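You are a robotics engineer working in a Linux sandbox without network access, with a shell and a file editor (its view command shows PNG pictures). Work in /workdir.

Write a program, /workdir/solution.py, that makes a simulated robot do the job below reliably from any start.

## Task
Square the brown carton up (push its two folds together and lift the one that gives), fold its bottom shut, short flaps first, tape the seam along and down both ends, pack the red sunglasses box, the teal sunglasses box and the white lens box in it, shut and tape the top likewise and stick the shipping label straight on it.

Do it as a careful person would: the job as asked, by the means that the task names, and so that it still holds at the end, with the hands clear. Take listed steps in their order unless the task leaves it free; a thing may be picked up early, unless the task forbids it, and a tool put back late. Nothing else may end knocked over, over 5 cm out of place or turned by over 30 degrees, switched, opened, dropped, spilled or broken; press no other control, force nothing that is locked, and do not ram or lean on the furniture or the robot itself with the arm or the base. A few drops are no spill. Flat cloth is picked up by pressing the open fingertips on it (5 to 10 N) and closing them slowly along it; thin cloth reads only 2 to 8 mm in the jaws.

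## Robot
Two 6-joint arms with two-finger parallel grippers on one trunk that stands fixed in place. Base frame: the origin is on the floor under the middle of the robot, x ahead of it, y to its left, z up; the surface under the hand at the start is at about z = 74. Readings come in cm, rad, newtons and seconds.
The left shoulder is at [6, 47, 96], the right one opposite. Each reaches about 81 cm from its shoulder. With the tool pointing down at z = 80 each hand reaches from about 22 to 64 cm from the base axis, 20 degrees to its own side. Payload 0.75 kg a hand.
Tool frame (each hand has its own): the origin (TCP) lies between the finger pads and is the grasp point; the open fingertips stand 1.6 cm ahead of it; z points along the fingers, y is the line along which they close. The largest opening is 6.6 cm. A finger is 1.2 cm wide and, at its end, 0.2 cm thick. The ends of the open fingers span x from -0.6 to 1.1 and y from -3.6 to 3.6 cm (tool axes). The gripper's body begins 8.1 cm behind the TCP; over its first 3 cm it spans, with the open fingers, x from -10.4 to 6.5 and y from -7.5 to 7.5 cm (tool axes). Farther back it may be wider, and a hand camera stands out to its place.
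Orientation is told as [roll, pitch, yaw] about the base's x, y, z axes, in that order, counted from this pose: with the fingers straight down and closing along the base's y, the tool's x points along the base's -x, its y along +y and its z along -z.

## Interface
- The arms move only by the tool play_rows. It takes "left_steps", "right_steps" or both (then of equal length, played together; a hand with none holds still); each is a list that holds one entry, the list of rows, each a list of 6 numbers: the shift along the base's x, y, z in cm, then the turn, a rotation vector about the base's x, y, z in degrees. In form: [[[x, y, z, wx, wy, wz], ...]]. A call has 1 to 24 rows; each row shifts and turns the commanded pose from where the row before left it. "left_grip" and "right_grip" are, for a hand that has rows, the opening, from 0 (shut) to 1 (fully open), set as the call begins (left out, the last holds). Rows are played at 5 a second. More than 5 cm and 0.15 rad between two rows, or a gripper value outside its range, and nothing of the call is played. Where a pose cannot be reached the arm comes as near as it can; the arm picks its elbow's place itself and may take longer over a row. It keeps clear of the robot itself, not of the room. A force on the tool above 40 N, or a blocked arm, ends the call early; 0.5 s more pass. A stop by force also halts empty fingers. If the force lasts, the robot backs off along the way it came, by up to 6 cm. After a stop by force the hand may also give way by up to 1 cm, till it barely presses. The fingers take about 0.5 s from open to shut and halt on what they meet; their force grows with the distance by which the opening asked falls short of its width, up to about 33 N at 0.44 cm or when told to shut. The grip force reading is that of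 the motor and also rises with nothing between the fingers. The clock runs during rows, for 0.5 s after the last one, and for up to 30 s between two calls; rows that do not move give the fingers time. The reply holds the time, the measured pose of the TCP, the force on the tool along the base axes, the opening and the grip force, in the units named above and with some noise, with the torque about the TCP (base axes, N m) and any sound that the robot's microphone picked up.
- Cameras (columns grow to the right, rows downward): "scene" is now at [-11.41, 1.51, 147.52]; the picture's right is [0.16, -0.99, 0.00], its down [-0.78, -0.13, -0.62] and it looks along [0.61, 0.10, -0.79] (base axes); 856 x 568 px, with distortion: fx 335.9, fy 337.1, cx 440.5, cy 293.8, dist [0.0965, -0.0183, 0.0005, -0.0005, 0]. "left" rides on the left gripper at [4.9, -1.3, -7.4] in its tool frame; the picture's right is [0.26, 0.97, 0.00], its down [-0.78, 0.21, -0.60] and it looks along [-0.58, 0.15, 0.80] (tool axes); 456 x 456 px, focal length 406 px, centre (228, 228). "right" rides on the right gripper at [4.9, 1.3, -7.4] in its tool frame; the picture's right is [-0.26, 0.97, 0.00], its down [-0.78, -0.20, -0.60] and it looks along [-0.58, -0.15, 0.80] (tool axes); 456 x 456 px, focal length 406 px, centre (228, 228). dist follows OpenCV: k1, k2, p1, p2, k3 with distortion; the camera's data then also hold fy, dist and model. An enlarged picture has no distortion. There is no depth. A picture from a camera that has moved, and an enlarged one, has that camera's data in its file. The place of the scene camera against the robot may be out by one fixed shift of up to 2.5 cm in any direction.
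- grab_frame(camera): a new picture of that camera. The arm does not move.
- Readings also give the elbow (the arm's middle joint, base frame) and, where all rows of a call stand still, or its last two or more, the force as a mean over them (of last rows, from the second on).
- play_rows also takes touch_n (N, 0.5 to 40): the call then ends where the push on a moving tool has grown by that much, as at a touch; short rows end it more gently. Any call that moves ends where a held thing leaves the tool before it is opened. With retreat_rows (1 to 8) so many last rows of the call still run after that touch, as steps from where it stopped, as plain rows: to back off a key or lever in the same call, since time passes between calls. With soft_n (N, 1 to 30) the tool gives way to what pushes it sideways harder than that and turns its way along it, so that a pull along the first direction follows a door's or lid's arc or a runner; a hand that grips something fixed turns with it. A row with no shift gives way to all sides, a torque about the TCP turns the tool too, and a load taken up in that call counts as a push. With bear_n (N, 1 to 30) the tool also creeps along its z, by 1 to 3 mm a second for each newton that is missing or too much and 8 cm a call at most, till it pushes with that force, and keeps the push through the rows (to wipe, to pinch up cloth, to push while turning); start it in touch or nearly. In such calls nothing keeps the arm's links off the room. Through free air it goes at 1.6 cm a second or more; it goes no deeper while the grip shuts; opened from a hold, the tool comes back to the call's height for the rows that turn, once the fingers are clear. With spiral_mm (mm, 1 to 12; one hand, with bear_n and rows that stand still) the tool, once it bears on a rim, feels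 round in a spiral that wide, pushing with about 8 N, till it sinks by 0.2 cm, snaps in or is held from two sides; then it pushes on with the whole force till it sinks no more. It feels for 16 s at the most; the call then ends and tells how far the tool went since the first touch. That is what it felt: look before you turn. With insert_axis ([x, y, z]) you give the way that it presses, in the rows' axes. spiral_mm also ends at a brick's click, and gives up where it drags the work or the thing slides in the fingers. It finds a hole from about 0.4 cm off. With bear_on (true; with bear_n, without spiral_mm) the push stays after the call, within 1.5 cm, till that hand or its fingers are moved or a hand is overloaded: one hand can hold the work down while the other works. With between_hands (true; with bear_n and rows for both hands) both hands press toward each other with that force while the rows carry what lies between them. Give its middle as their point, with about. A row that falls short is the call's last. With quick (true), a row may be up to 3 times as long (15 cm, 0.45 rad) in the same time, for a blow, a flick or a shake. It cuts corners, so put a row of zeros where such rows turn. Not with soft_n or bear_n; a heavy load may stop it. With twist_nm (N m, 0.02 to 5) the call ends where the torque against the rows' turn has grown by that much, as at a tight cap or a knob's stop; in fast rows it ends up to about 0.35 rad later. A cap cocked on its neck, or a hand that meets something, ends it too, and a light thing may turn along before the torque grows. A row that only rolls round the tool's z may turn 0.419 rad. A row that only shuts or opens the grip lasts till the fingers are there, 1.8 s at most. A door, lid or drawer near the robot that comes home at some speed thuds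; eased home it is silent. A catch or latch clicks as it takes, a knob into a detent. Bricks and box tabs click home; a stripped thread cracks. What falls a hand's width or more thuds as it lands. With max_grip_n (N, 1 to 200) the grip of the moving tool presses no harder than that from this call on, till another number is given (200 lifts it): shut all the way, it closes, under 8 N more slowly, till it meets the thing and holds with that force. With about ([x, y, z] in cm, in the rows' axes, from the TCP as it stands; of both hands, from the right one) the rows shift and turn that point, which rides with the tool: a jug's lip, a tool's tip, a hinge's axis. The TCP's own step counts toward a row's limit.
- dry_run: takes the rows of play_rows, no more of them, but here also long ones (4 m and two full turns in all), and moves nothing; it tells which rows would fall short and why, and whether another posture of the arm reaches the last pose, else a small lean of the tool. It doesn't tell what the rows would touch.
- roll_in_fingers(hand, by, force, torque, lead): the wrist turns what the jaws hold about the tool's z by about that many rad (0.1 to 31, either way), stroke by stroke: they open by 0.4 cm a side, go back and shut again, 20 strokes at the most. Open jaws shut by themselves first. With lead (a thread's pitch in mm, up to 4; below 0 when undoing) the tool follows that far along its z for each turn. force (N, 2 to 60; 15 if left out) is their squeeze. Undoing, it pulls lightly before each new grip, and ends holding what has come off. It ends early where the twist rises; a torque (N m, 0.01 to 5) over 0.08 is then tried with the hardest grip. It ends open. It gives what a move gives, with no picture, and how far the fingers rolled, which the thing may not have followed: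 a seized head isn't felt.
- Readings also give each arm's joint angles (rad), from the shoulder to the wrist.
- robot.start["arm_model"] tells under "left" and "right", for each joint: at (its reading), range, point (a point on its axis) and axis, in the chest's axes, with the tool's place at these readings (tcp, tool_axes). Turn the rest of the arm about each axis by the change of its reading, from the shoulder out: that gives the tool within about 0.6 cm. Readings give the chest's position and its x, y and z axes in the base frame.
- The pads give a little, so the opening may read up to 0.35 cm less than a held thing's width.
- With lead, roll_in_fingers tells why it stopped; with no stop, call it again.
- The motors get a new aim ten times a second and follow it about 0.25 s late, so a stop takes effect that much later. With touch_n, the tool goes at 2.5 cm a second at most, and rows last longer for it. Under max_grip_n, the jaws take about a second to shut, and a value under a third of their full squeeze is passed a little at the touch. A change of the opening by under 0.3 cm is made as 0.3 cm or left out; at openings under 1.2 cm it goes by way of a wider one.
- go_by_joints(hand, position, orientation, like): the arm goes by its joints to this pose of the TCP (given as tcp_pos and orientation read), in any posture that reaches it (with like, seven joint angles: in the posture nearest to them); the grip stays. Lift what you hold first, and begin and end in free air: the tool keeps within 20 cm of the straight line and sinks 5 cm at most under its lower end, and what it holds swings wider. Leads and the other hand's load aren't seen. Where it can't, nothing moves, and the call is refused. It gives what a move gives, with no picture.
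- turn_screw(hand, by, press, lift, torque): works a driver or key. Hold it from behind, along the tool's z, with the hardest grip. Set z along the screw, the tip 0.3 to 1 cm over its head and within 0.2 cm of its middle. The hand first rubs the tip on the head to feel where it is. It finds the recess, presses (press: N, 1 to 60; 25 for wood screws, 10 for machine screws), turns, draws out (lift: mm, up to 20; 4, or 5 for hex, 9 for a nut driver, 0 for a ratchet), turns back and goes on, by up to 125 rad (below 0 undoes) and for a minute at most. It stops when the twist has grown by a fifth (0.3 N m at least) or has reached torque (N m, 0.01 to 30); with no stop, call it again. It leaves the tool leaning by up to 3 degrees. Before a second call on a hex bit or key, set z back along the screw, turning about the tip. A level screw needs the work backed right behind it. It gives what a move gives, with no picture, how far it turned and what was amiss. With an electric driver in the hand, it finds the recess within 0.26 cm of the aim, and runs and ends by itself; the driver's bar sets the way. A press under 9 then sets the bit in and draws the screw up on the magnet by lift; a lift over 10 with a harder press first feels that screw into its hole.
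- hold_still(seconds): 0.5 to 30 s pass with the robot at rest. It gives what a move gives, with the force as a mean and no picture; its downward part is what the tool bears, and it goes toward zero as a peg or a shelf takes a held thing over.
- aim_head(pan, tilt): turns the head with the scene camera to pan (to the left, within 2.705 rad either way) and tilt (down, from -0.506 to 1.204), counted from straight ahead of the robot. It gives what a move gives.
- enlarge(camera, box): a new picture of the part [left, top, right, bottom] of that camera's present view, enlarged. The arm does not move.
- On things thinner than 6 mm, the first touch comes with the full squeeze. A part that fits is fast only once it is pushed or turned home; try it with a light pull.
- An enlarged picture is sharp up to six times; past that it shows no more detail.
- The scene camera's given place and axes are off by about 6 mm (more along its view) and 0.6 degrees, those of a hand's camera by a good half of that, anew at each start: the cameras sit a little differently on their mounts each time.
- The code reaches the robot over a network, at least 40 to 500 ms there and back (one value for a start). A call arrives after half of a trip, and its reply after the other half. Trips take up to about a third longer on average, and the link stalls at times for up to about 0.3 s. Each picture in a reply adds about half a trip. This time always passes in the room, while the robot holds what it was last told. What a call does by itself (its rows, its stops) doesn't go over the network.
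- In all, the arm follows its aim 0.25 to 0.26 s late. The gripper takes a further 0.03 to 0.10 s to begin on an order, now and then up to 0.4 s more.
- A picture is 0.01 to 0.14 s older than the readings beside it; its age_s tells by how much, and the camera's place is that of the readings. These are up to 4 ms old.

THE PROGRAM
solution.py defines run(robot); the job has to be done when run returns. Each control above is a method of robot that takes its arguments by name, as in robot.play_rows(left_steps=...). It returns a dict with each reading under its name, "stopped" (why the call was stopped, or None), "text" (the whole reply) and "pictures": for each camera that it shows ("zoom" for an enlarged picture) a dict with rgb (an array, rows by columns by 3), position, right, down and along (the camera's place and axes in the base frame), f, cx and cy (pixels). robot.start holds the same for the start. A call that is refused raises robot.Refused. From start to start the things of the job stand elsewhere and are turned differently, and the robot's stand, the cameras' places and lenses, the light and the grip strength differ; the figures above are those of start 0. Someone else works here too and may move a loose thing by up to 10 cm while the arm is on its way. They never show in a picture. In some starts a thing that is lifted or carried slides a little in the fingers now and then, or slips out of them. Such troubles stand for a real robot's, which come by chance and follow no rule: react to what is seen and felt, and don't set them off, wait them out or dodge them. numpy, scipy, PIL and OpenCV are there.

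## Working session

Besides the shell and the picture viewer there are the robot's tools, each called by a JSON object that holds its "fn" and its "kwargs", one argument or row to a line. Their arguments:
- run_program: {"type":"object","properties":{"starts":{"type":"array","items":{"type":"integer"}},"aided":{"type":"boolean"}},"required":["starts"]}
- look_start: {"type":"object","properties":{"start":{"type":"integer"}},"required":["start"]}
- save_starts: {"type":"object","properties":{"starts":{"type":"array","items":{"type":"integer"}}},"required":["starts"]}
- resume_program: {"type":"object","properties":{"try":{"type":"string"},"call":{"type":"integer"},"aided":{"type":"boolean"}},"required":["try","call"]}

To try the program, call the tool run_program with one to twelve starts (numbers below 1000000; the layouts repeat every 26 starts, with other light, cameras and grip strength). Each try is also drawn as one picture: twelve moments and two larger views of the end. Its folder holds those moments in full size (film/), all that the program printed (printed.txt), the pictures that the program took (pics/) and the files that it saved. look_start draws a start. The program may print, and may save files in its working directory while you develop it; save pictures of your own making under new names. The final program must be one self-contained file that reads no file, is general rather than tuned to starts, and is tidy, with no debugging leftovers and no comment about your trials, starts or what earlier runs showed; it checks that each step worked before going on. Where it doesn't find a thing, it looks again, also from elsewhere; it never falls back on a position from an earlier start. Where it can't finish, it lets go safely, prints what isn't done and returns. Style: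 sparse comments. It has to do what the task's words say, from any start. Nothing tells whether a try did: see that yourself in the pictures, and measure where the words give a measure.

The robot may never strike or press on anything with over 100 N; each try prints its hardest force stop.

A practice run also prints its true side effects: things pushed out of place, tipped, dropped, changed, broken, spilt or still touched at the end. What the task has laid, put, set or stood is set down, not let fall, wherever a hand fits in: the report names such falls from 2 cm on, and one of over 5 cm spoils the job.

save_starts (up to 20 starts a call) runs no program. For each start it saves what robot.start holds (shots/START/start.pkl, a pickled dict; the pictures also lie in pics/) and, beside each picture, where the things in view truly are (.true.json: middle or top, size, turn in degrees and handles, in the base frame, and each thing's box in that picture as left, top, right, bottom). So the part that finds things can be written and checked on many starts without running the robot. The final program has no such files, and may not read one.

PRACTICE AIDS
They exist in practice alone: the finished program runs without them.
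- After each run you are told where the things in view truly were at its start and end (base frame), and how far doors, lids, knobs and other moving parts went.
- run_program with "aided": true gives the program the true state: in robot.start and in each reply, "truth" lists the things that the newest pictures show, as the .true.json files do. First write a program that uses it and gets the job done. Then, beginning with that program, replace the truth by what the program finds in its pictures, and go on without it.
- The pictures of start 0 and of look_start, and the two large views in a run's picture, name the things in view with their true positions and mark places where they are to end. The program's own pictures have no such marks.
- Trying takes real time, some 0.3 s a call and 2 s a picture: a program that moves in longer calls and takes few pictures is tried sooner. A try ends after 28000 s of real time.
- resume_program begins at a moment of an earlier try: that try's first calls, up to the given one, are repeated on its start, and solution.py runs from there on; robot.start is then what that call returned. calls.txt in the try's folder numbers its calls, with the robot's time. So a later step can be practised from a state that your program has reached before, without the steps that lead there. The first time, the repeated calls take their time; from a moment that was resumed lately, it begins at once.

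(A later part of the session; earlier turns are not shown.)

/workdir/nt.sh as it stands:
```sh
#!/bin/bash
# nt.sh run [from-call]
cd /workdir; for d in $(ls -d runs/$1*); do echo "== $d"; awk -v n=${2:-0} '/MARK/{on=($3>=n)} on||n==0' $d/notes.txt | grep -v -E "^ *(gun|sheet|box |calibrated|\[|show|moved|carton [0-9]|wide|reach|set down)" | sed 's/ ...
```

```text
truly, at the end (base frame, cm): brown carton middle [42.2, -8.0, 79.2], turned -41.0 degrees; shipping label middle [33.3, -17.2, 84.5], turned -128.0 degrees; red tape gun middle [47.8, -54.8, 76.9], turned 8.0 degrees; brown carton back top flap middle [33.7, -18.0, 84.3], turned to 90.1 degrees (shut 90.0, open 0.0); brown carton back wall middle [30.9, -21.2, 79.2], turned to 90.3 degrees (shut 90.0, open 0.0); brown carton right top flap middle [42.5, -19.8, 83.9], turned to 89.9 degrees (shut 90.0, open 0.0)
truly, parts that move: brown carton back wall turns from 90 (shut) to 0 (open) degrees: 178 at the start, 48.3 to 178 on the way, 90.3 at the end; brown carton back bottom flap turns from 90 (shut) to 0 (open) degrees: 0 at the start, -8 to 90.3 on the way, 90 at the end; brown carton right bottom flap turns from 90 (shut) to 0 (open) degrees: -0 at the start, -3.9 to 132.7 on the way, 89.7 at the end; brown carton front bottom flap turns from 90 (shut) to 0 (open) degrees: 0 at the start, 0 to 90.3 on the way, 90 at the end; brown carton back top flap turns from 90 (shut) to 0 (open) degrees: 0 at the start, -0.9 to 90.3 on the way, 90.1 at the end; brown carton left wall turns from 90 (shut) to 0 (open) degrees: 2 at the start, 2 to 131.7 on the way, 89.7 at the end; brown carton left bottom flap turns from 90 (shut) to 0 (open) degrees: 0 at the start, -15.1 to 127.1 on the way, 89.7 at the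 end; brown carton front top flap turns from 90 (shut) to 0 (open) degrees: 0 at the start, -5.6 to 90.3 on the way, 90.2 at the end
prepare: the red box isn't where it was
DONE []
cpu 83

start 30: the program ran to its end; ended at 2271 s after 1161 calls; force stops 0; side effects: none; picture: runs/102_start30/film.png
truly, at the start (base frame, cm): red sunglasses box middle [37.1, 0.4, 76.1], turned -27.0 degrees; brown carton inside top [36.0, -23.1, 82.8], turned -90.0 degrees; teal sunglasses box middle [41.9, 16.7, 76.1], turned -28.0 degrees; white lens box middle [53.2, -1.4, 76.0], turned 95.0 degrees; shipping label middle [57.3, 12.8, 81.5], turned -73.0 degrees; brown carton back wall middle [40.4, -40.2, 75.2], turned to 178.0 degrees (shut 90.0, open 0.0); brown carton back top flap middle [49.8, -40.2, 75.2], turned to 0.0 degrees (shut 90.0, open 0.0); brown carton back bottom flap middle [31.0, -40.1, 75.2], turned to 0.0 degrees (shut 90.0, open 0.0); brown carton front top flap middle [49.9, -23.2, 74.2], turned to 0.0 degrees (shut 90.0, open 0.0); label feeder middle [59.8, 13.5, 77.7], turned -73.0 degrees; brown carton left wall middle [40.5, -19.7, 74.9], turned to 2.0 degrees (shut 90.0, open 0.0); brown carton left top flap middle [49.5, -19.7, 74.9], turned to 0.0 degrees (shut 90.0, open 0.0); brown carton front bottom flap middle [31.1, -23.1, 74.2], turned to 0.0 degrees (shut 90.0, open 0.0); brown carton left bottom flap middle [31.5, -19.6, 74.9], turned to 0.0 degrees (shut 90.0, open 0.0); red tape gun middle [48.3, -63.4, 76.9], turned 20.0 degrees; carton leaflet middle [75.2, -19.5, 87.3], turned -91.0 degrees
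truly, at the end (base frame, cm): brown carton middle [44.0, -9.0, 79.2], turned -46.0 degrees; shipping label middle [35.6, -16.4, 84.5], turned -138.0 degrees; red tape gun middle [49.5, -63.8, 76.9], turned 16.0 degrees; brown carton back top flap middle [34.7, -18.2, 84.3], turned to 90.2 degrees (shut 90.0, open 0.0); brown carton back wall middle [31.6, -21.2, 79.2], turned to 90.4 degrees (shut 90.0, open 0.0); brown carton right top flap middle [43.3, -20.8, 83.9], turned to 89.9 degrees (shut 90.0, open 0.0); brown carton right wall middle [46.3, -23.8, 79.2], turned to 89.6 degrees (shut 90.0, open 0.0)
truly, parts that move: brown carton back wall turns from 90 (shut) to 0 (open) degrees: 178 at the start, 53.2 to 178 on the way, 90.4 at the end; brown carton back top flap turns from 90 (shut) to 0 (open) degrees: 0 at the start, -3.3 to 90.3 on the way, 90.2 at the end; brown carton back bottom flap turns from 90 (shut) to 0 (open) degrees: 0 at the start, -16.1 to 90.3 on the way, 90 at the end; brown carton front top flap turns from 90 (shut) to 0 (open) degrees: 0 at the start, -5.4 to 90.3 on the way, 90.2 at the end; brown carton left wall turns from 90 (shut) to 0 (open) degrees: 2 at the start, 2 to 126.8 on the way, 89.6 at the end; brown carton left top flap turns from 90 (shut) to 0 (open) degrees: 0 at the start, -4 to 124.6 on the way, 89.9 at the end; brown carton front bottom flap turns from 90 (shut) to 0 (open) degrees: 0 at the start, -1.5 to 90.3 on the way, 90 at the end; brown carton left bottom flap turns from 90 (shut) to 0 (open) degrees: 0 at the start, -16.9 to 126 on the way, 89.7 at the end
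DONE []
cpu 82

start 33: the program ran to its end; ended at 2258 s after 1141 calls; force stops 0; side effects: none; picture: runs/102_start33/film.png
truly, at the start (base frame, cm): brown carton middle [45.2, -9.2, 74.2], turned -114.0 degrees; red sunglasses box middle [37.7, 12.0, 76.1], turned -19.0 degrees; brown carton inside top [41.2, -7.4, 82.8], turned -114.0 degrees; teal sunglasses box middle [42.5, 31.5, 76.1], turned -176.0 degrees; white lens box middle [57.3, 10.0, 76.0], turned -144.0 degrees; shipping label middle [60.6, 25.7, 81.5], turned -78.0 degrees; brown carton back bottom flap middle [29.8, -21.0, 75.2], turned to 0.0 degrees (shut 90.0, open 0.0); brown carton front bottom flap middle [36.7, -5.4, 74.2], turned to 0.0 degrees (shut 90.0, open 0.0); brown carton left bottom flap middle [38.4, -2.4, 74.9], turned to 0.0 degrees (shut 90.0, open 0.0); brown carton back wall middle [38.4, -24.8, 75.2], turned to 178.0 degrees (shut 90.0, open 0.0); brown carton left wall middle [46.7, -6.0, 74.9], turned to 2.0 degrees (shut 90.0, open 0.0); brown carton back top flap middle [46.9, -28.5, 75.2], turned to 0.0 degrees (shut 90.0, open 0.0); brown carton front top flap middle [53.8, -13.0, 74.2], turned to 0.0 degrees (shut 90.0, open 0.0); brown carton left top flap middle [54.9, -9.6, 74.9], turned to 0.0 degrees (shut 90.0, open 0.0); label feeder middle [63.1, 26.2, 77.7], turned -78.0 degrees; red tape gun middle [47.8, -46.6, 76.9], turned 19.0 degrees
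truly, at the end (base frame, cm): brown carton middle [42.2, -8.2, 79.2], turned -38.0 degrees; shipping label middle [34.1, -17.7, 84.5], turned -125.0 degrees; red tape gun middle [48.3, -46.7, 76.9], turned 16.0 degrees; brown carton back top flap middle [34.3, -18.5, 84.3], turned to 90.0 degrees (shut 90.0, open 0.0); brown carton back wall middle [31.7, -22.0, 79.2], turned to 90.5 degrees (shut 90.0, open 0.0); brown carton right top flap middle [43.1, -19.9, 83.9], turned to 89.9 degrees (shut 90.0, open 0.0)
truly, parts that move: brown carton back bottom flap turns from 90 (shut) to 0 (open) degrees: 0 at the start, -11.5 to 90.3 on the way, 90 at the end; brown carton front bottom flap turns from 90 (shut) to 0 (open) degrees: 0 at the start, -0.7 to 90.3 on the way, 90 at the end; brown carton left bottom flap turns from 90 (shut) to 0 (open) degrees: 0 at the start, -13.1 to 125.8 on the way, 89.7 at the end; brown carton back wall turns from 90 (shut) to 0 (open) degrees: 178 at the start, 49.5 to 178 on the way, 90.5 at the end; brown carton left wall turns from 90 (shut) to 0 (open) degrees: 2 at the start, 2 to 130.5 on the way, 89.5 at the end; brown carton back top flap turns from 90 (shut) to 0 (open) degrees: 0 at the start, -4.4 to 90.3 on the way, 90 at the end; brown carton front top flap turns from 90 (shut) to 0 (open) degrees: 0 at the start, -5.3 to 90.3 on the way, 90.2 at the end; brown carton left top flap turns from 90 (shut) to 0 (open) degrees: 0 at the start, -3.5 to 124.4 on the way, 89.9 at the end
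DONE []
cpu 83
```

```bash
cd /workdir
W=130 ./nt.sh 102_start1 200 | head -90; echo; grep -E "tape \[|press" runs/102_start*/notes.txt | sed 's/runs.102_//; s/notes.txt: *//' | cut -c1-110 | head -150
```

```text
== runs/102_start1
@201 LOOK 206 lies [39.6 -11 -68.3 2 0 0 0 0] | truth [39.1, -10.4, 74.2] -68.0 {bb0}
@214 LOOK 217 lies [39.5 -10.5 -68.5 2 0 0 0 0] | truth [39.1, -10.4, 74.2] -68.0 {bb0}
 plan left 2.0 (-20, 32, 75, -0.09, 0.13)
 push -0.0 2.38
 push -0.02 2.38
 push 0.04 2.36
 push 0.28 2.34
 lift 2.11 41.1 -0.17 [5 -16.1 2.2]
 push 0.55 2.39
 lift 1.17 41.1 -1.22 [1.2 -9.3 1.6]
@254 LOOK 263 lies [38.5 -9.3 -70.2 22.1 0 0 0 0] | truth [38.8, -9.5, 74.2] -69.0 {bw160, bb0, rb0}
 plan left 2.0 (-20, 32, 75, -0.09, 0.13)
 push -0.03 1.78
 lift -0.06 40.1 -1.85 [0 0.2 -1.8]
 plan right 1.83 (36, 60, -1, -5, 0.9, array([38 , -5 , 87.6]), -62.0)
 pinch [0.57]
@309 LOOK 315 z88 [38.5 -5.5 -60.9 42.2 -0.3 0 0 0.8] | truth [30.6, -2.7, 87.6] -61.0 {fb0, bw138, bb1, rb0, rw42, rt1}
@315 LOOK 318 z88 [38.5 -5.5 -60.8 41.7 -1.2 3.3 0 -2.3] | truth [30.6, -2.7, 87.6] -61.0 {rb0, rw42}
 pair 1.89 [(16, -10, 1), (0, 0, 1)]
 pinch [0.27, 0.27]
@335 LOOK 339 z88 [37.8 -14.3 -40.5 93.6 0.1 -3.3 0.8 -0.8] | truth [32.9, -21.1, 87.6] -40.0 {lw92, lb-3, fb0, bw88, bb0, ft1, bt1, r
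 pair 0.92 [(30, 0, 1), (20, 10, -1)]
@349 LOOK 353 z88 [37.4 -14 -40.1 90.5 50.6 51.4 2.5 -1.7] | truth [32.4, -20.7, 87.6] -40.0 {lw92, lb48, fb0, bw88, bb0, ft1, bt1, rb
 pair 1.5 [(24, 0, 135, 0), (24, 0, 315, 0)]
@364 LOOK 368 z88 [37.1 -13.7 -39.9 92.6 75.2 78.6 2.5 -2.2] | truth [32.0, -20.3, 87.6] -40.0 {lw92, lb74, fb0, bw88, bb0, ft1, bt2, 
 left -1 -0.49 1.74 (70, 9, 1, 0.6)
 left 1 2.0 2.0 (50, 9, 1, 0.9)
 right -1 -6.46 -1.65 (70, 9, -1, 1.0)
 right 1 -13.13 -5.31 (50, 7, -1, 0.2)
 pinch [0.27]
 TROUBLE 387 a pose is out of reach
@396 LOOK 399 z88 [37.1 -13.8 -39.4 90.3 81.7 86.5 0.6 4.7] | truth [32.0, -20.4, 87.6] -38.0 {fb0, ft0, rb86, rw90}
 pair 1.96 [(0, 0, 1), (-15, 0, 1)]
@418 LOOK 422 z88 [38.2 -15.9 -38.1 90 82.4 88.7 1.4 14.1] | truth [33.2, -22.7, 87.6] -37.0 {lw90, lb86, fb0, bw90, bb39, ft1, bt1, r
 left -1 0.2 2.0 (70, 9, -1, 0.8)
 left 1 2.0 2.0 (60, 9, 1, 0.8)
 right -1 -8.84 -1.8 (70, 7, -1, 0.4)
 right 1 -15.34 -1.38 (40, 9, -1, 0.2)
 pinch [0.0]
 TROUBLE 431 the fingers have missed a flap
@436 LOOK 439 z88 [39.9 -17.9 -38.1 90.2 82 85.1 2.1 24.2] | truth [34.9, -24.7, 87.6] -38.0 {lb86, fb0, bb41, ft1, rb87, rw90}
 left -1 0.49 2.0 (70, 9, 1, 0.8)
 left 1 2.0 1.92 (60, 9, 1, 0.8)
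 right -1 -11.22 -2.36 (70, 7, -1, 0.4)
 right 1 -17.66 1.41 (40, 9, -1, 0.1)
 pinch [0.43]
 TROUBLE 457 a pose is out of reach
@466 LOOK 469 z88 [40.1 -17.5 -42 89.1 83.8 91.1 1 42.4] | truth [34.5, -23.8, 87.6] -41.0 {lb85, fb0, bb42, ft1, rb88, rw88}
 pair 2.0 [(0, 0, 1), (-30, 0, 1)]
@487 LOOK 491 z88 [41.9 -8.3 -67.1 87.7 82.7 93.6 1.4 37.3] | truth [34.1, -11.3, 87.6] -67.0 {fb-1, rb89, rw88}
 pair 2.0 [(-45, 0, 1), (-15, 0, 1)]
@510 LOOK 516 z88 [41.5 -5.3 -72.6 88.3 85 91.4 1 35.8] | truth [33.3, -7.5, 87.6] -72.0 {rw88}
 pair 1.9 [(-45, 0, 1), (-15, 0, 1)]
@535 LOOK 541 z88 [42.3 -6 -70.4 88.3 81.7 87.5 1.6 35] | truth [34.3, -8.6, 87.6] -70.0 {rw88}
 pair 2.0 [(-45, 0, 1), (-15, 0, 1)]
@560 LOOK 566 z88 [42.6 -6.3 -68.6 88.2 82.1 91.3 2.5 33.4] | truth [34.7, -9.2, 87.6] -68.0 {fb0, rw88}
 pair 2.0 [(-45, 0, 1), (-15, 0, 1)]
@585 LOOK 591 z88 [41.7 -6.3 -69.4 87.4 78.4 89.4 4 33.4] | truth [33.8, -9.0, 87.6] -69.0 {fb1, rb88, rw88}
 pair 2.0 [(-45, 0, 1), (-15, 0, 1)]
@610 LOOK 616 z88 [36.4 -14.1 -36.4 88.6 79 88.8 0.5 34.7] | truth [31.3, -20.9, 87.6] -36.0 {lw88, lb83, fb-1, bw92, bb33, ft0, bt1, 
 left -1 2.0 1.98 (60, 9, 1, 0.8)
 right -1 2.0 -1.83 (70, 9, -1, 0.7)
 pinch [0.24]
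== runs/102_start10
@221 LOOK 224 lies [43.4 -16.8 -64.7 2 0 0 0 0] | truth [41.5, -16.8, 74.2] -64.0 {bw178, bb0}
 pair 1.3 [(0, 0, 30, 0), (0, 0, 0, 0)]
@246 LOOK 251 lies [42.5 -11.6 -64.5 2 0 0 0 0] | truth [40.4, -11.1, 74.2] -64.0 {bb0}
@259 LOOK 262 lies [42.4 -11.3 -64.5 2 0 0 0 0] | truth [40.4, -11.1, 74.2] -64.0 {bb0}
 plan left 2.0 (-20, 32, 75, -0.09, 0.13)
 TROUBLE 273 no table beside the carton
@281 LOOK 284 lies [42.5 -11.6 -64.6 2 0 0 0 0] | truth [40.4, -11.1, 74.2] -64.0 {bb0}
 plan left 2.0 (-20, 32, 75, -0.09, 0.13)
 TROUBLE 295 no table beside the carton
@303 LOOK 306 lies [42.7 -11.6 -64.6 2 0 0 0 0] | truth [40.4, -11.1, 74.2] -64.0 {bb0}
 plan left 2.0 (-20, 32, 75, -0.09, 0.13)
 TROUBLE 317 no table beside the carton
@325 LOOK 328 lies [42.7 -11.7 -64.6 2 0 0 0 0] | truth [40.7, -11.6, 74.2] -64.0 {bb0}
 plan left 2.0 (-20, 32, 75, -0.09, 0.13)
 TROUBLE 339 no table beside the carton
@347 LOOK 350 lies [42.5 -12.3 -63.3 2 0 0 0 0] | truth [40.7, -11.6, 74.2] -64.0 {bb0}
 plan left 2.0 (-20, 32, 75, -0.09, 0.13)
 TROUBLE 361 no table beside the carton
@369 LOOK 372 lies [42.8 -12.2 -64.4 2 0 0 0 0] | truth [40.7, -11.6, 74.2] -64.0 {bb0}
 plan left 2.0 (-20, 32, 75, -0.09, 0.13)
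 TROUBLE 383 no table beside the carton
@391 LOOK 394 lies [43 -12.6 -64.3 2 0 0 0 0] | truth [41.1, -12.5, 74.2] -63.0 {bb0}
 plan left 2.0 (-20, 32, 75, -0.09, 0.13)
 TROUBLE 405 no table beside the carton
== runs/102_start11

start11/tape [0 0 0 0 0 0 0 0 0 0 0 0 0 0 0 0]
start11/tape [0 0 0 0 0 0 0 0 0 0 0 0 0 0 0 0]
start11/press 0.0 0.1 33.1
start11/press 0.0 0.1 32.6
start11/tape [1 1 1 1 1 1 1 1 1 1 1 1 1 1 1 1]
start11/tape [0 0 0 0 0 0 0 0 0 0 0 0 0 0 0 0]
start11/press 0.0 0.1 32.8
start11/press 0.0 0.1 32.5
start11/tape [1 1 1 1 1 1 1 1 1 1 1 1 1 1 1 1]
start12/tape [0 0 0 0 0 0 0 0 0 0 0 0 0 0 0 0]
start12/press 0.06 0.13 27.8
start12/press 0.03 0.1 27.8
start12/tape [1 1 1 1 1 1 1 1 1 1 1 1 1 1 0 1]
start12/press 0.69 0.17 28.2
start12/press 0.04 0.06 27.7
start12/tape [1 1 1 1 1 1 1 1 1 1 1 1 1 1 0 1]
start12/press 1.33 0.21 28.3
start12/press 0.05 0.07 27.6
start12/tape [1 1 1 1 1 1 1 1 1 1 1 1 1 1 1 1]
start12/tape [0 0 0 0 0 0 0 0 0 0 0 0 0 0 0 0]
start12/press 1.3 0.14 28.4
start12/press 0.04 0.08 28.3
start12/tape [1 1 1 1 1 1 1 1 1 1 1 1 1 1 1 1]
start28/tape [0 0 0 0 0 0 0 0 0 0 0 0 0 0 0 0]
start28/tape [0 0 0 0 0 0 0 0 0 0 0 0 0 0 0 0]
start28/press 0.0 0.1 33.1
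start28/press 0.0 0.0 33.3
start28/tape [1 1 1 1 1 1 1 1 1 1 1 1 1 1 1 1]
start28/tape [0 0 0 0 0 0 0 0 0 0 0 0 0 0 0 0]
start28/press 0.0 0.1 32.4
start28/press 0.0 0.12 33.1
start28/tape [1 1 1 1 1 1 1 1 1 1 1 1 1 1 1 1]
start3/tape [0 0 0 0 0 0 0 0 0 0 0 0 0 0 0 0]
start3/tape [0 0 0 0 0 0 0 0 0 0 0 0 0 0 0 0]
start3/tape [0 0 0 0 0 0 0 0 0 0 0 0 0 0 0 0]
start3/press 0.84 0.13 21.9
start3/tape [0 0 0 0 0 0 0 0 0 0 0 0 0 0 0 0]
start3/tape [0 0 0 0 0 0 0 0 0 0 0 0 0 0 0 0]
start3/tape [0 0 0 0 0 0 0 0 0 0 0 0 0 0 0 0]
start3/tape [0 0 0 0 0 0 0 0 0 0 0 0 0 0 0 0]
start3/press 0.86 0.06 21.7
start3/press 0.34 0.03 21.7
start3/tape [0 0 0 0 0 0 0 0 0 0 0 0 0 1 0 0]
start3/tape [0 0 0 0 0 0 0 0 0 0 0 0 0 1 0 0]
start3/tape [0 0 0 0 0 0 0 0 0 0 0 0 0 1 0 0]
start3/press 0.86 0.11 22.0
start3/tape [0 0 0 0 0 0 0 0 0 0 0 0 0 0 0 0]
start3/tape [0 0 0 0 0 0 0 0 0 0 0 0 0 0 0 0]
start3/tape [0 0 0 0 0 0 0 0 0 0 0 0 0 1 0 0]
start3/tape [0 0 0 0 0 0 0 0 0 0 0 0 0 1 0 0]
start3/press 0.94 0.16 21.4
start3/press 0.37 0.0 22.3
start30/tape [0 0 0 0 0 0 0 0 0 0 0 0 0 0 0 0]
start30/press 0.0 0.09 31.0
start30/press 0.0 0.12 31.1
start30/tape [1 1 1 1 1 1 1 1 1 1 1 1 1 1 1 0]
start30/press 0.61 0.16 31.1
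start30/press 0.01 0.09 31.0
start30/tape [1 1 1 1 1 1 1 1 1 1 1 1 1 1 1 1]
start30/tape [0 0 0 0 0 0 0 0 0 0 0 0 0 0 0 0]
start30/press 0.6 0.14 31.2
start30/press 0.0 0.1 31.0
start30/tape [1 1 1 1 1 1 1 1 1 1 1 1 1 1 1 1]
start33/tape [0 0 0 0 0 0 0 0 0 0 0 0 0 0 0 0]
start33/press 0.26 0.11 27.4
start33/press 0.1 0.12 27.5
start33/tape [1 1 1 1 1 1 1 1 1 1 1 1 1 1 0 1]
start33/press 0.94 0.12 27.1
start33/press 0.14 0.11 27.1
start33/tape [1 1 1 1 1 1 1 1 1 1 1 1 1 1 1 1]
start33/tape [0 0 0 0 0 0 0 0 0 0 0 0 0 0 0 0]
start33/press 0.87 0.12 26.9
start33/press 0.11 0.09 27.6
start33/tape [1 1 1 1 1 1 1 1 1 1 1 1 1 1 1 1]
start5/tape [0 0 0 0 0 0 0 0 0 0 0 0 0 0 0 0]
start5/tape [0 0 0 0 0 0 0 0 0 0 0 0 0 0 0 0]
start5/tape [0 0 0 0 0 0 0 0 0 0 0 0 0 0 0 0]
start5/press 0.0 0.03 32.6
start5/tape [1 1 1 1 1 1 1 1 1 1 1 1 0 0 1 1]
start5/tape [1 1 1 1 1 1 1 1 1 1 1 1 0 0 1 1]
start5/press 0.0 0.1 33.1
start5/press 0.0 0.0 33.3
start5/tape [1 1 1 1 1 1 1 1 1 1 1 1 1 1 1 1]
start5/tape [0 0 0 0 0 0 0 0 0 0 0 0 0 0 0 0]
start5/press 0.0 0.1 32.9
start5/press 0.0 0.04 32.9
start5/tape [1 1 1 1 1 1 1 1 1 1 1 1 1 1 1 1]
start6/tape [0 0 0 0 0 0 0 0 0 0 0 0 0 0 0 0]
start6/press 0.31 0.12 27.0
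start6/press 0.12 0.12 27.2
start6/tape [0 1 1 1 1 1 1 1 1 1 1 1 1 1 0 0]
start6/press 0.83 0.14 27.0
start6/press 0.09 0.09 26.8
start6/tape [1 1 1 1 1 1 1 1 1 1 1 1 1 1 1 1]
start6/tape [0 0 0 0 0 0 0 0 0 0 0 0 0 0 0 0]
start6/press 0.82 0.14 26.7
start6/press 0.09 0.09 27.2
start6/tape [1 1 1 1 1 1 1 1 1 1 1 1 1 1 1 1]
start9/tape [0 0 0 0 0 0 0 0 0 0 0 0 0 0 0 0]
start9/press 0.53 0.15 25.6
start9/tape [1 1 1 1 1 1 1 1 1 1 1 1 0 0 1 1]
start9/tape [1 1 1 1 1 1 1 1 1 1 1 1 0 0 1 1]
start9/press 0.61 0.11 24.9
start9/press 0.24 0.08 25.2
start9/tape [1 1 1 1 1 1 1 1 1 1 1 1 1 1 1 1]
start9/tape [0 0 0 0 0 0 0 0 0 0 0 0 0 0 0 0]
start9/press 0.56 0.11 24.9
start9/press 0.22 0.08 24.7
start9/tape [1 1 1 1 1 1 1 1 1 1 1 1 1 1 1 1]
```

```bash
cd /workdir && sed -n 255,470p src/10_core.py
```

```text
        self.robot, self.state = robot, robot.start
        self.order, self.lost = {s: self.reading(s) for s in SIDES}, set()
        self.offsets = dict.fromkeys(SIDES, np.zeros(6))
        self.load = dict.fromkeys(SIDES, np.zeros((0, 4)))

    def reading(self, side):
        R = Rotation.from_euler("xyz", self.state[side + "_orientation"]).as_matrix() @ DOWN
        return vec(*self.state[side + "_tcp_pos"]), R

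    def angles(self, side, pose):
        return postures(side, *pose)[0][int(self.joints(side)[4] < 0)]

    def corrected(self, side, pose, way=1):
        return reached(side, self.angles(side, pose) + way * self.offsets[side])

    def pose(self, side):
        return self.corrected(side, self.reading(side))

    @property
    def aim(self):
        return {s: self.corrected(s, self.order[s]) for s in SIDES}

    def tip(self, side):
        p, R = self.pose(side)
        return p + 1.6 * R[:, 2]

    def force(self, side):
        return vec(*self.state[side + "_wrist_force"])

    def gap(self, side):
        return self.state[side + "_finger_gap"]

    def joints(self, side):
        q = np.degrees(np.delete(self.state[side + "_joint angles"], 2))
        return q * SENSE[side] + self.offsets[side]

    def balls(self, side, pose=None, gap=None, tips=False):
        """An arm and what it holds, as it stands or at a pose."""
        p, R = pose or self.pose(side)
        load = np.c_[p + self.load[side][:, :3] @ R.T, self.load[side][:, 3]]
        return np.vstack([arm_balls(side, p, R, self.gap(side) if gap is None else gap, tips), load])

    def move(self, paths, speed=12.0, turning=35.0, gaps=None, **options):
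        """Follows a pose or a list of poses with each hand named. With touch_n it tells whether it was stopped."""
        paths = {s: p if isinstance(p, list) else [p] for s, p in paths.items()}
        rows, at = {s: [] for s in paths}, dict(self.order)
        for k in range(max(map(len, paths.values()))):
            legs = {}
            for s, path in paths.items():
                p, R = self.corrected(s, within(s, *path[min(k, len(path) - 1)]), -1)
                legs[s], at[s] = np.r_[p - at[s][0], rotvec(R @ at[s][1].T)], (p, R)
            seconds = max(max(norm(d[:3]) / speed, norm(d[3:]) / turning) for d in legs.values())
            n = max(1, int(np.ceil(5 * seconds - 1e-6)))
            for s, d in legs.items():
                rows[s] += [(d / n).tolist()] * n
        for i in range(0, max(map(len, rows.values())), 24):
            call = {s + "_steps": [r[i:i + 24]] for s, r in rows.items()}
            call.update({s + "_grip": float(np.clip(g / OPEN, 0, 1)) for s, g in (gaps or {}).items()})
            self.state = self.robot.play_rows(**call, **options)
            stop, short = self.state["stopped"] or "", "out of reach" in self.state["text"]
            if "as much as was asked" in stop and not short:
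                for s in paths:
                    (p, R), (q, S) = self.order[s], at[s]
                    t = (self.reading(s)[0] - p) @ (q - p) / (norm(q - p) ** 2 + 1e-9)
                    self.order[s] = p + t * (q - p), spin(t * rotvec(S @ R.T)) @ R
                self.lost.update(paths)
                return True
            if stop or short:
                self.order.update({s: self.reading(s) for s in paths})
                self.lost.update(paths)
                raise mishap(stop) if stop else Short("a pose is out of reach")
        self.order = at
        if "bear_n" in options:
            self.order.update({s: self.reading(s) for s in paths})
            self.lost.update(paths)
        return False

    def nudge(self, side, d, **options):
        return self.move({side: shifted(self.aim[side], d)}, **options)

    def grip(self, side, gap, **options):
        self.move({side: self.aim[side]}, gaps={side: gap}, **options)

    def wait(self, seconds):
        self.state = self.robot.hold_still(seconds=seconds)

    def settle(self, side, p):
        """Takes up the lag that the joints' friction leaves."""
        lag = p - self.pose(side)[0]
        if norm(lag) > 0.15:
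            with suppress(Short):
                self.nudge(side, lag * min(1.0, 1.5 / norm(lag)), speed=4)

    def touch(self, side, d, newtons=7):
        """Feels along d. Friction can pass for a touch, so a firmer push has to stop at the same place. Gives the fingertips' place."""
        end, way, last = self.tip(side) + d, unit(d), None
        for _ in range(12):
            left = (end - self.tip(side)) @ way
            if left < 0.1:
                return None
            try:
                stopped = self.nudge(side, (left + 0.6 + (last is not None)) * way, speed=2, touch_n=newtons + 5 * (last is not None))
            except Short:
                return None
            if stopped:
                if last is not None and (self.tip(side) - last) @ way < 0.2:
                    break
                last = self.tip(side)
        return self.tip(side)

    def hop(self, side, q, halvings=3):
        p, R = reached(side, q - self.offsets[side])
        like = np.radians(np.insert((q - self.offsets[side]) * SENSE[side], 2, 0))
        try:
            self.state = self.robot.go_by_joints(hand=side, position=p.tolist(), like=like.tolist(),
                                                 orientation=Rotation.from_matrix(R @ DOWN).as_euler("xyz").tolist())
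        except self.robot.Refused as refusal:
            if not halvings:
                raise Trouble(str(refusal))
            self.hop(side, (self.joints(side) + q) / 2, halvings - 1)
            return self.hop(side, q, halvings - 1)
        if self.state["stopped"]:
            self.order[side] = self.reading(side)
            raise mishap(self.state["stopped"])
        self.order[side] = p, R
        self.lost.discard(side)

    def travel(self, side, path, blocks, gap=None):
        """Goes through free air to the first pose of a path, in a posture that can follow the whole of it."""
        for _ in range(2):
            try:
                return self.route(side, path, blocks, gap)
            except NoWay:
                q = self.joints(side)
                q[1:3] += max(0, 40 - q[2]) * vec(-0.6, 1)
                self.hop(side, np.clip(q, LIMITS[:, 0] + 8, LIMITS[:, 1] - 8))
        self.route(side, path, blocks, gap)

    def route(self, side, path, blocks, gap):
        other = self.balls(SIDES[side == "left"])

        def free(q):
            return clearance(self.balls(side, reached(side, q), gap, True), blocks, other)

        for _ in range(3):
            pose = self.pose(side)
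            ways = [2.5 * way for way in (0 * EZ, EZ, -pose[1][:, 2])]
            rooms = [clearance(self.balls(side, shifted(pose, 2 * way), None, True), blocks, other) for way in ways]
            if rooms[0] > 1.2 or max(rooms) < rooms[0] + 0.5:
                break
            self.nudge(side, ways[int(np.argmax(rooms))], speed=8)
        now = self.joints(side)
        room, goal = roomiest(side, path)
        for q in postures(side, *path[0])[0]:
            if q[4] * now[4] > 0 and margin(side, path, q)[0] >= min(room, 20):
                goal = q
        gap = self.gap(side) if gap is None else gap
        if gap < self.gap(side) - 0.3 or gap > self.gap(side) + 0.3 and free(now) > 1:
            self.grip(side, gap)

        def steps(a, b):
            return np.linspace(a, b, int(np.abs((b - a) * [1.6, 1.6, 1.4, 1, 1, 0.8]).max() / 7) + 2)[1:]

        def raised(q, yaw, reach):
            return np.r_[yaw, postures(side, SHOULDER[side] + vec(reach, 0, 12), DOWN)[0][0][1:3], q[3:]]

        def lifted(q, height):
            p, R = reached(side, q)
            both, spare = postures(side, p + height * EZ, R)
            return min((q + wrap(c - q) for c in both), key=lambda c: np.abs(c - q).sum())

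        routes = [[goal]] if goal[4] * now[4] > 0 else []
        for height in (4, 8) if routes else ():
            route = [lifted(now, height), lifted(goal, height), goal]
            routes += [route] * all((LIMITS[:, 0] + 3 < q).all() and (q < LIMITS[:, 1] - 3).all() for q in route)
        for reach in (42, 34, 26):
            up, down = raised(now, now[0], reach), raised(goal, goal[0], reach)
            if goal[4] * now[4] > 0:
                routes += [[down, goal], [up, goal], [up, down, goal]]
            routes += [[up, raised(now, now[0] / 3, reach), raised(goal, now[0] / 3, reach), down, goal]]
        needed = min(3.0, free(now) - 0.3, free(goal) - 0.3)
        dice, fixed, score, best = np.random.default_rng(0), len(routes), min(needed, 0), None
        for i in range(fixed + 200):
            if i >= fixed:
                via = np.linspace(now, goal, 5)[1:4:2] + dice.normal(size=(2, 6)) * (14, 12, 12, 25, 12, 25)
                routes.append([*np.clip(via, LIMITS[:, 0] + 8, LIMITS[:, 1] - 8), goal])
            least = needed
            for q in np.vstack([steps(a, b) for a, b in zip([now] + routes[i], routes[i])]):
                least = min(least, free(q))
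                if least < score:
                    break
            else:
                score, best = least, routes[i]
            if best and (score >= needed or i >= fixed - 1 and score > 1):
                break
        if not best:
            raise NoWay("no free way for the %s arm" % side)
        route, poses = best, []
        pace = dict(speed=10, turning=20) if len(self.load[side]) else dict(speed=24, turning=42)
        for a, b in zip([now] + route, route):
            if a[4] * b[4] > 0 and min(abs(a[4]), abs(b[4])) > 12:
                poses += [reached(side, q) for q in steps(a, b)]
                continue
            if poses:
                self.move({side: poses}, **pace)
            poses = []
            self.hop(side, b)
        self.move({side: poses + [path[0]]}, **pace)
        if gap > self.gap(side) + 0.3:
            self.grip(side, gap)
        if side in self.lost and free(goal) > 1.5:
            self.hop(side, goal)
```

```bash
cd /workdir && W=170 ./lg.sh 378 396 102_start1 | head -30; echo; W=170 ./lg.sh 450 460 102_start1 | head -16; echo; W=150 ./lg.sh 262 275 102_start10 | head -20; head -12 runs/102_start10/notes.txt | cut -c1-220; cat lg.sh nt.sh
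```

```text
378 R d[0 0 0] tip[26.8 -51.7 106] F[0 0 0] g6.6 
379 enlar {camera: scene} 
380 R d[0 0 0] tip[26.8 -51.7 106] F[0 0 -0] g6.6 
381 {left_grip: 0.76} L d[0 0 -0] tip[27.1 52.2 106.2] F[2 1 2] g5.0 
382 L d[3.9 -3 0] tip[30.6 49.5 106.1] F[-3 1 -2] g5.0 
383 go_by {hand: left} L d[0 0 0] tip[44.7 66.6 126.1] F[2 1 2] g5.0 
384 L d[-24.5 -60 -1.6] tip[20.1 4.4 124.3] F[-0 3 -2] g5.0 
385 L d[-1.1 -16.1 -23.3] tip[18.7 -11.3 100.5] F[-0 4 -0] g5.0 
386 enlar {camera: scene} 
387 L d[5.2 -4 -2.4] tip[23.9 -15.3 97.9] F[-1 4 0] g5.0 
388 L d[0.1 -0.4 1] tip[24 -15.8 98.8] F[-1 5 -0] g5.0 
389 {left_grip: 0.0, max_grip_n: 200} L d[0 -0 0] tip[24 -15.9 98.8] F[0 4 0] g0.2 
390 L d[0 0 0] tip[24 -15.9 98.9] F[-0 3 0] g0.2 
391 L d[2.3 3.7 -3] tip[26.1 -13 97.4] F[1 -2 8] g0.2 
392 L d[1.3 1.7 -3] tip[27.2 -11.4 94.6] F[-2 -0 4] g0.2 
393 hold_ {seconds: 10} L d[0 0 0] tip[27.2 -11.3 94.5] F[-1 -1 6] g0.2 R d[0 0 0] tip[26.8 -51.7 106.1] F[0 0 -1] g6.6 
394 L d[-1.3 -1.7 3.4] tip[26.3 -12.6 97] F[-2 2 6] g0.3 
395 {left_grip: 0.38} L d[0 -0 0] tip[26.2 -12.7 97.1] F[-1 -0 -0] g2.5 
396 L d[-4.3 5.2 1.8] tip[22.1 -7.7 97.2] F[1 -3 -1] g2.5 
MARK shut

450 R d[-0.3 0.4 -0] tip[57 -27.8 100.5] F[9 -2 -2] g2.2 
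451 R d[-0.4 0.3 -0] tip[56.7 -27.6 100.6] F[9 -3 -4] g2.2 
452 R d[-0.4 0.3 -0] tip[56.4 -27.3 100.6] F[8 -4 -3] g2.2 
453 R d[-0.4 0.3 -0] tip[56.1 -27.1 100.5] F[9 -3 -4] g2.2 
454 R d[-0.4 0.3 -0] tip[55.8 -26.7 100.6] F[8 -4 -3] g2.3 
455 R d[-0.1 0 -0] tip[55.7 -26.7 100.6] F[8 -3 -4] g2.3 
456 enlar {camera: scene} 
457 R d[-0 0 1.5] tip[55.6 -26.7 101.5] F[3 -3 -7] g2.3 
458 R d[0.1 0.1 1.5] tip[55.8 -26.5 103.1] F[3 -4 -7] g2.3 
459 R d[0 -0 1.5] tip[55.8 -26.5 104.3] F[4 -2 -7] g2.3 
460 R d[0 -0 1.5] tip[55.9 -26.5 106.1] F[3 -3 -7] g2.3 

262 enlar {camera: scene} 
263 {right_grip: 0.0} R d[0 -0 -0] tip[26.6 -50.9 105.8] F[1 1 -1] g0.1 
264 R d[26.9 10 -23.1] tip[52.5 -40.4 82.9] F[-3 1 0] g0.1 
265 {left_grip: 0.0} L d[0 0 -0] tip[26.9 52.2 105.2] F[-0 0 1] g0.0 
266 L d[13.6 -38.6 -16.9] tip[40.3 13.5 87.9] F[-3 3 0] g0.0 
267 L d[-7.1 -12.7 -8.5] tip[33.3 0.7 79.5] F[-1 2 1] g0.0 
268 enlar {camera: scene} 
269 L d[-0.1 0.2 -6] tip[33.3 0.5 74] F[0 1 3] g0.0 R d[0 -0 -6.5] tip[53 -40.3 76.6] F[1 -0 1] g0.1 
270 {touch_n: 7} L d[-0.1 0.2 -5.6] tip[33.3 0.4 74] F[1 -0 2] g0.0 TOUCH
271 {touch_n: 12} L d[-0.1 0.2 -6.5] tip[33.3 0.2 74] F[0 -1 1] g0.0 TOUCH
272 {touch_n: 7} R d[-0 -0 -5.6] tip[53.2 -40.4 75.1] F[0 -1 1] g0.1 TOUCH
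273 {touch_n: 12} R d[-0 -0 -5.2] tip[53.2 -40.4 75.1] F[1 0 1] g0.0 TOUCH
274 {left_grip: 0.45} L d[0 0 0] tip[33.5 -0.2 74.7] F[1 -4 5] g2.9 
275 {right_grip: 0.45} R d[0 -0 0] tip[53 -40.5 75.1] F[-2 -1 4] g2.9 
   MARK calibrate 0 t=0
   calibrated [ 1.34 -1.2   0.52  0.29  0.09  0.96  0.73 -1.18 -1.16 -1.25  0.68  0.2   1.14 -0.46 -0.17 -3.78 -2.32  0.02] 26 0.08 [ 0.11 -0.09]
   MARK prepare 77 t=155
   carton 206 0.77
   wide [(213, 0.78), (212, 0.78)]
   LOOK 81 lies [ 43.4 -16.8 -65.    2.    0.    0.    0.    0. ] | truth [41.5, -16.8, 74.2] -64.0 {bw178, bb0}
   gun [ 50.7  -54.96  76.9 ] 15.4 0 [(101, 0.63), (22, 0.13), (12, 0.1), (54, 0.43)]
   sheet [65.17 14.39  5.66] 30.309586830116316 0.7368239853217562
   box red [41.25 10.46 76.1 ] [(68, 0.82), (40, 0.38)]
   box teal [41.84 24.6  76.1 ] [(73, 0.95), (51, 0.56)]
   box white [62.48  2.17 76.  ] [(34, 0.82), (15, 0.42), (11, 0.37), (13, 0.41)]
   park teal left [ 0.  0. -1.] [37.5 32.  76.1] 0
#!/bin/bash
# lg.sh from to [run]   (call numbers)
cd /workdir; d=${3:+$(ls -d runs/$3*|tail -1)}; d=${d:-$(ls -d runs/*|tail -1)}
awk -v a=$1 -v b=$2 '/^[0-9]/{n=$1} n>=a&&n<=b' $d/log.txt | sed 's/  */ /g; s/\[ /[/g; s/\. / /g; s/\.\]/]/g; s/ \]/]/g; s/play_ //; s/STOP stopped in row \([0-9]*\) ([a-z]* hand): the force on the tool changed.*/TOUCH/; s/; the commanded pose.*//' | tr -d "'" | cut -c1-${W:-150}
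#!/bin/bash
# nt.sh run [from-call]
cd /workdir; for d in $(ls -d runs/$1*); do echo "== $d"; awk -v n=${2:-0} '/MARK/{on=($3>=n)} on||n==0' $d/notes.txt | grep -v -E "^ *(gun|sheet|box |calibrated|\[|show|moved|carton [0-9]|wide|reach|set down)" | sed 's/  */ /g; s/\[ /[/g; s/\. / /g; s/\.\]/]/g; s/ \]/]/g' | cut -c1-${W:-170} | awk '/MARK/{m=$3; next} {print (m?"@" m:"") $0; m=""}'; done
```

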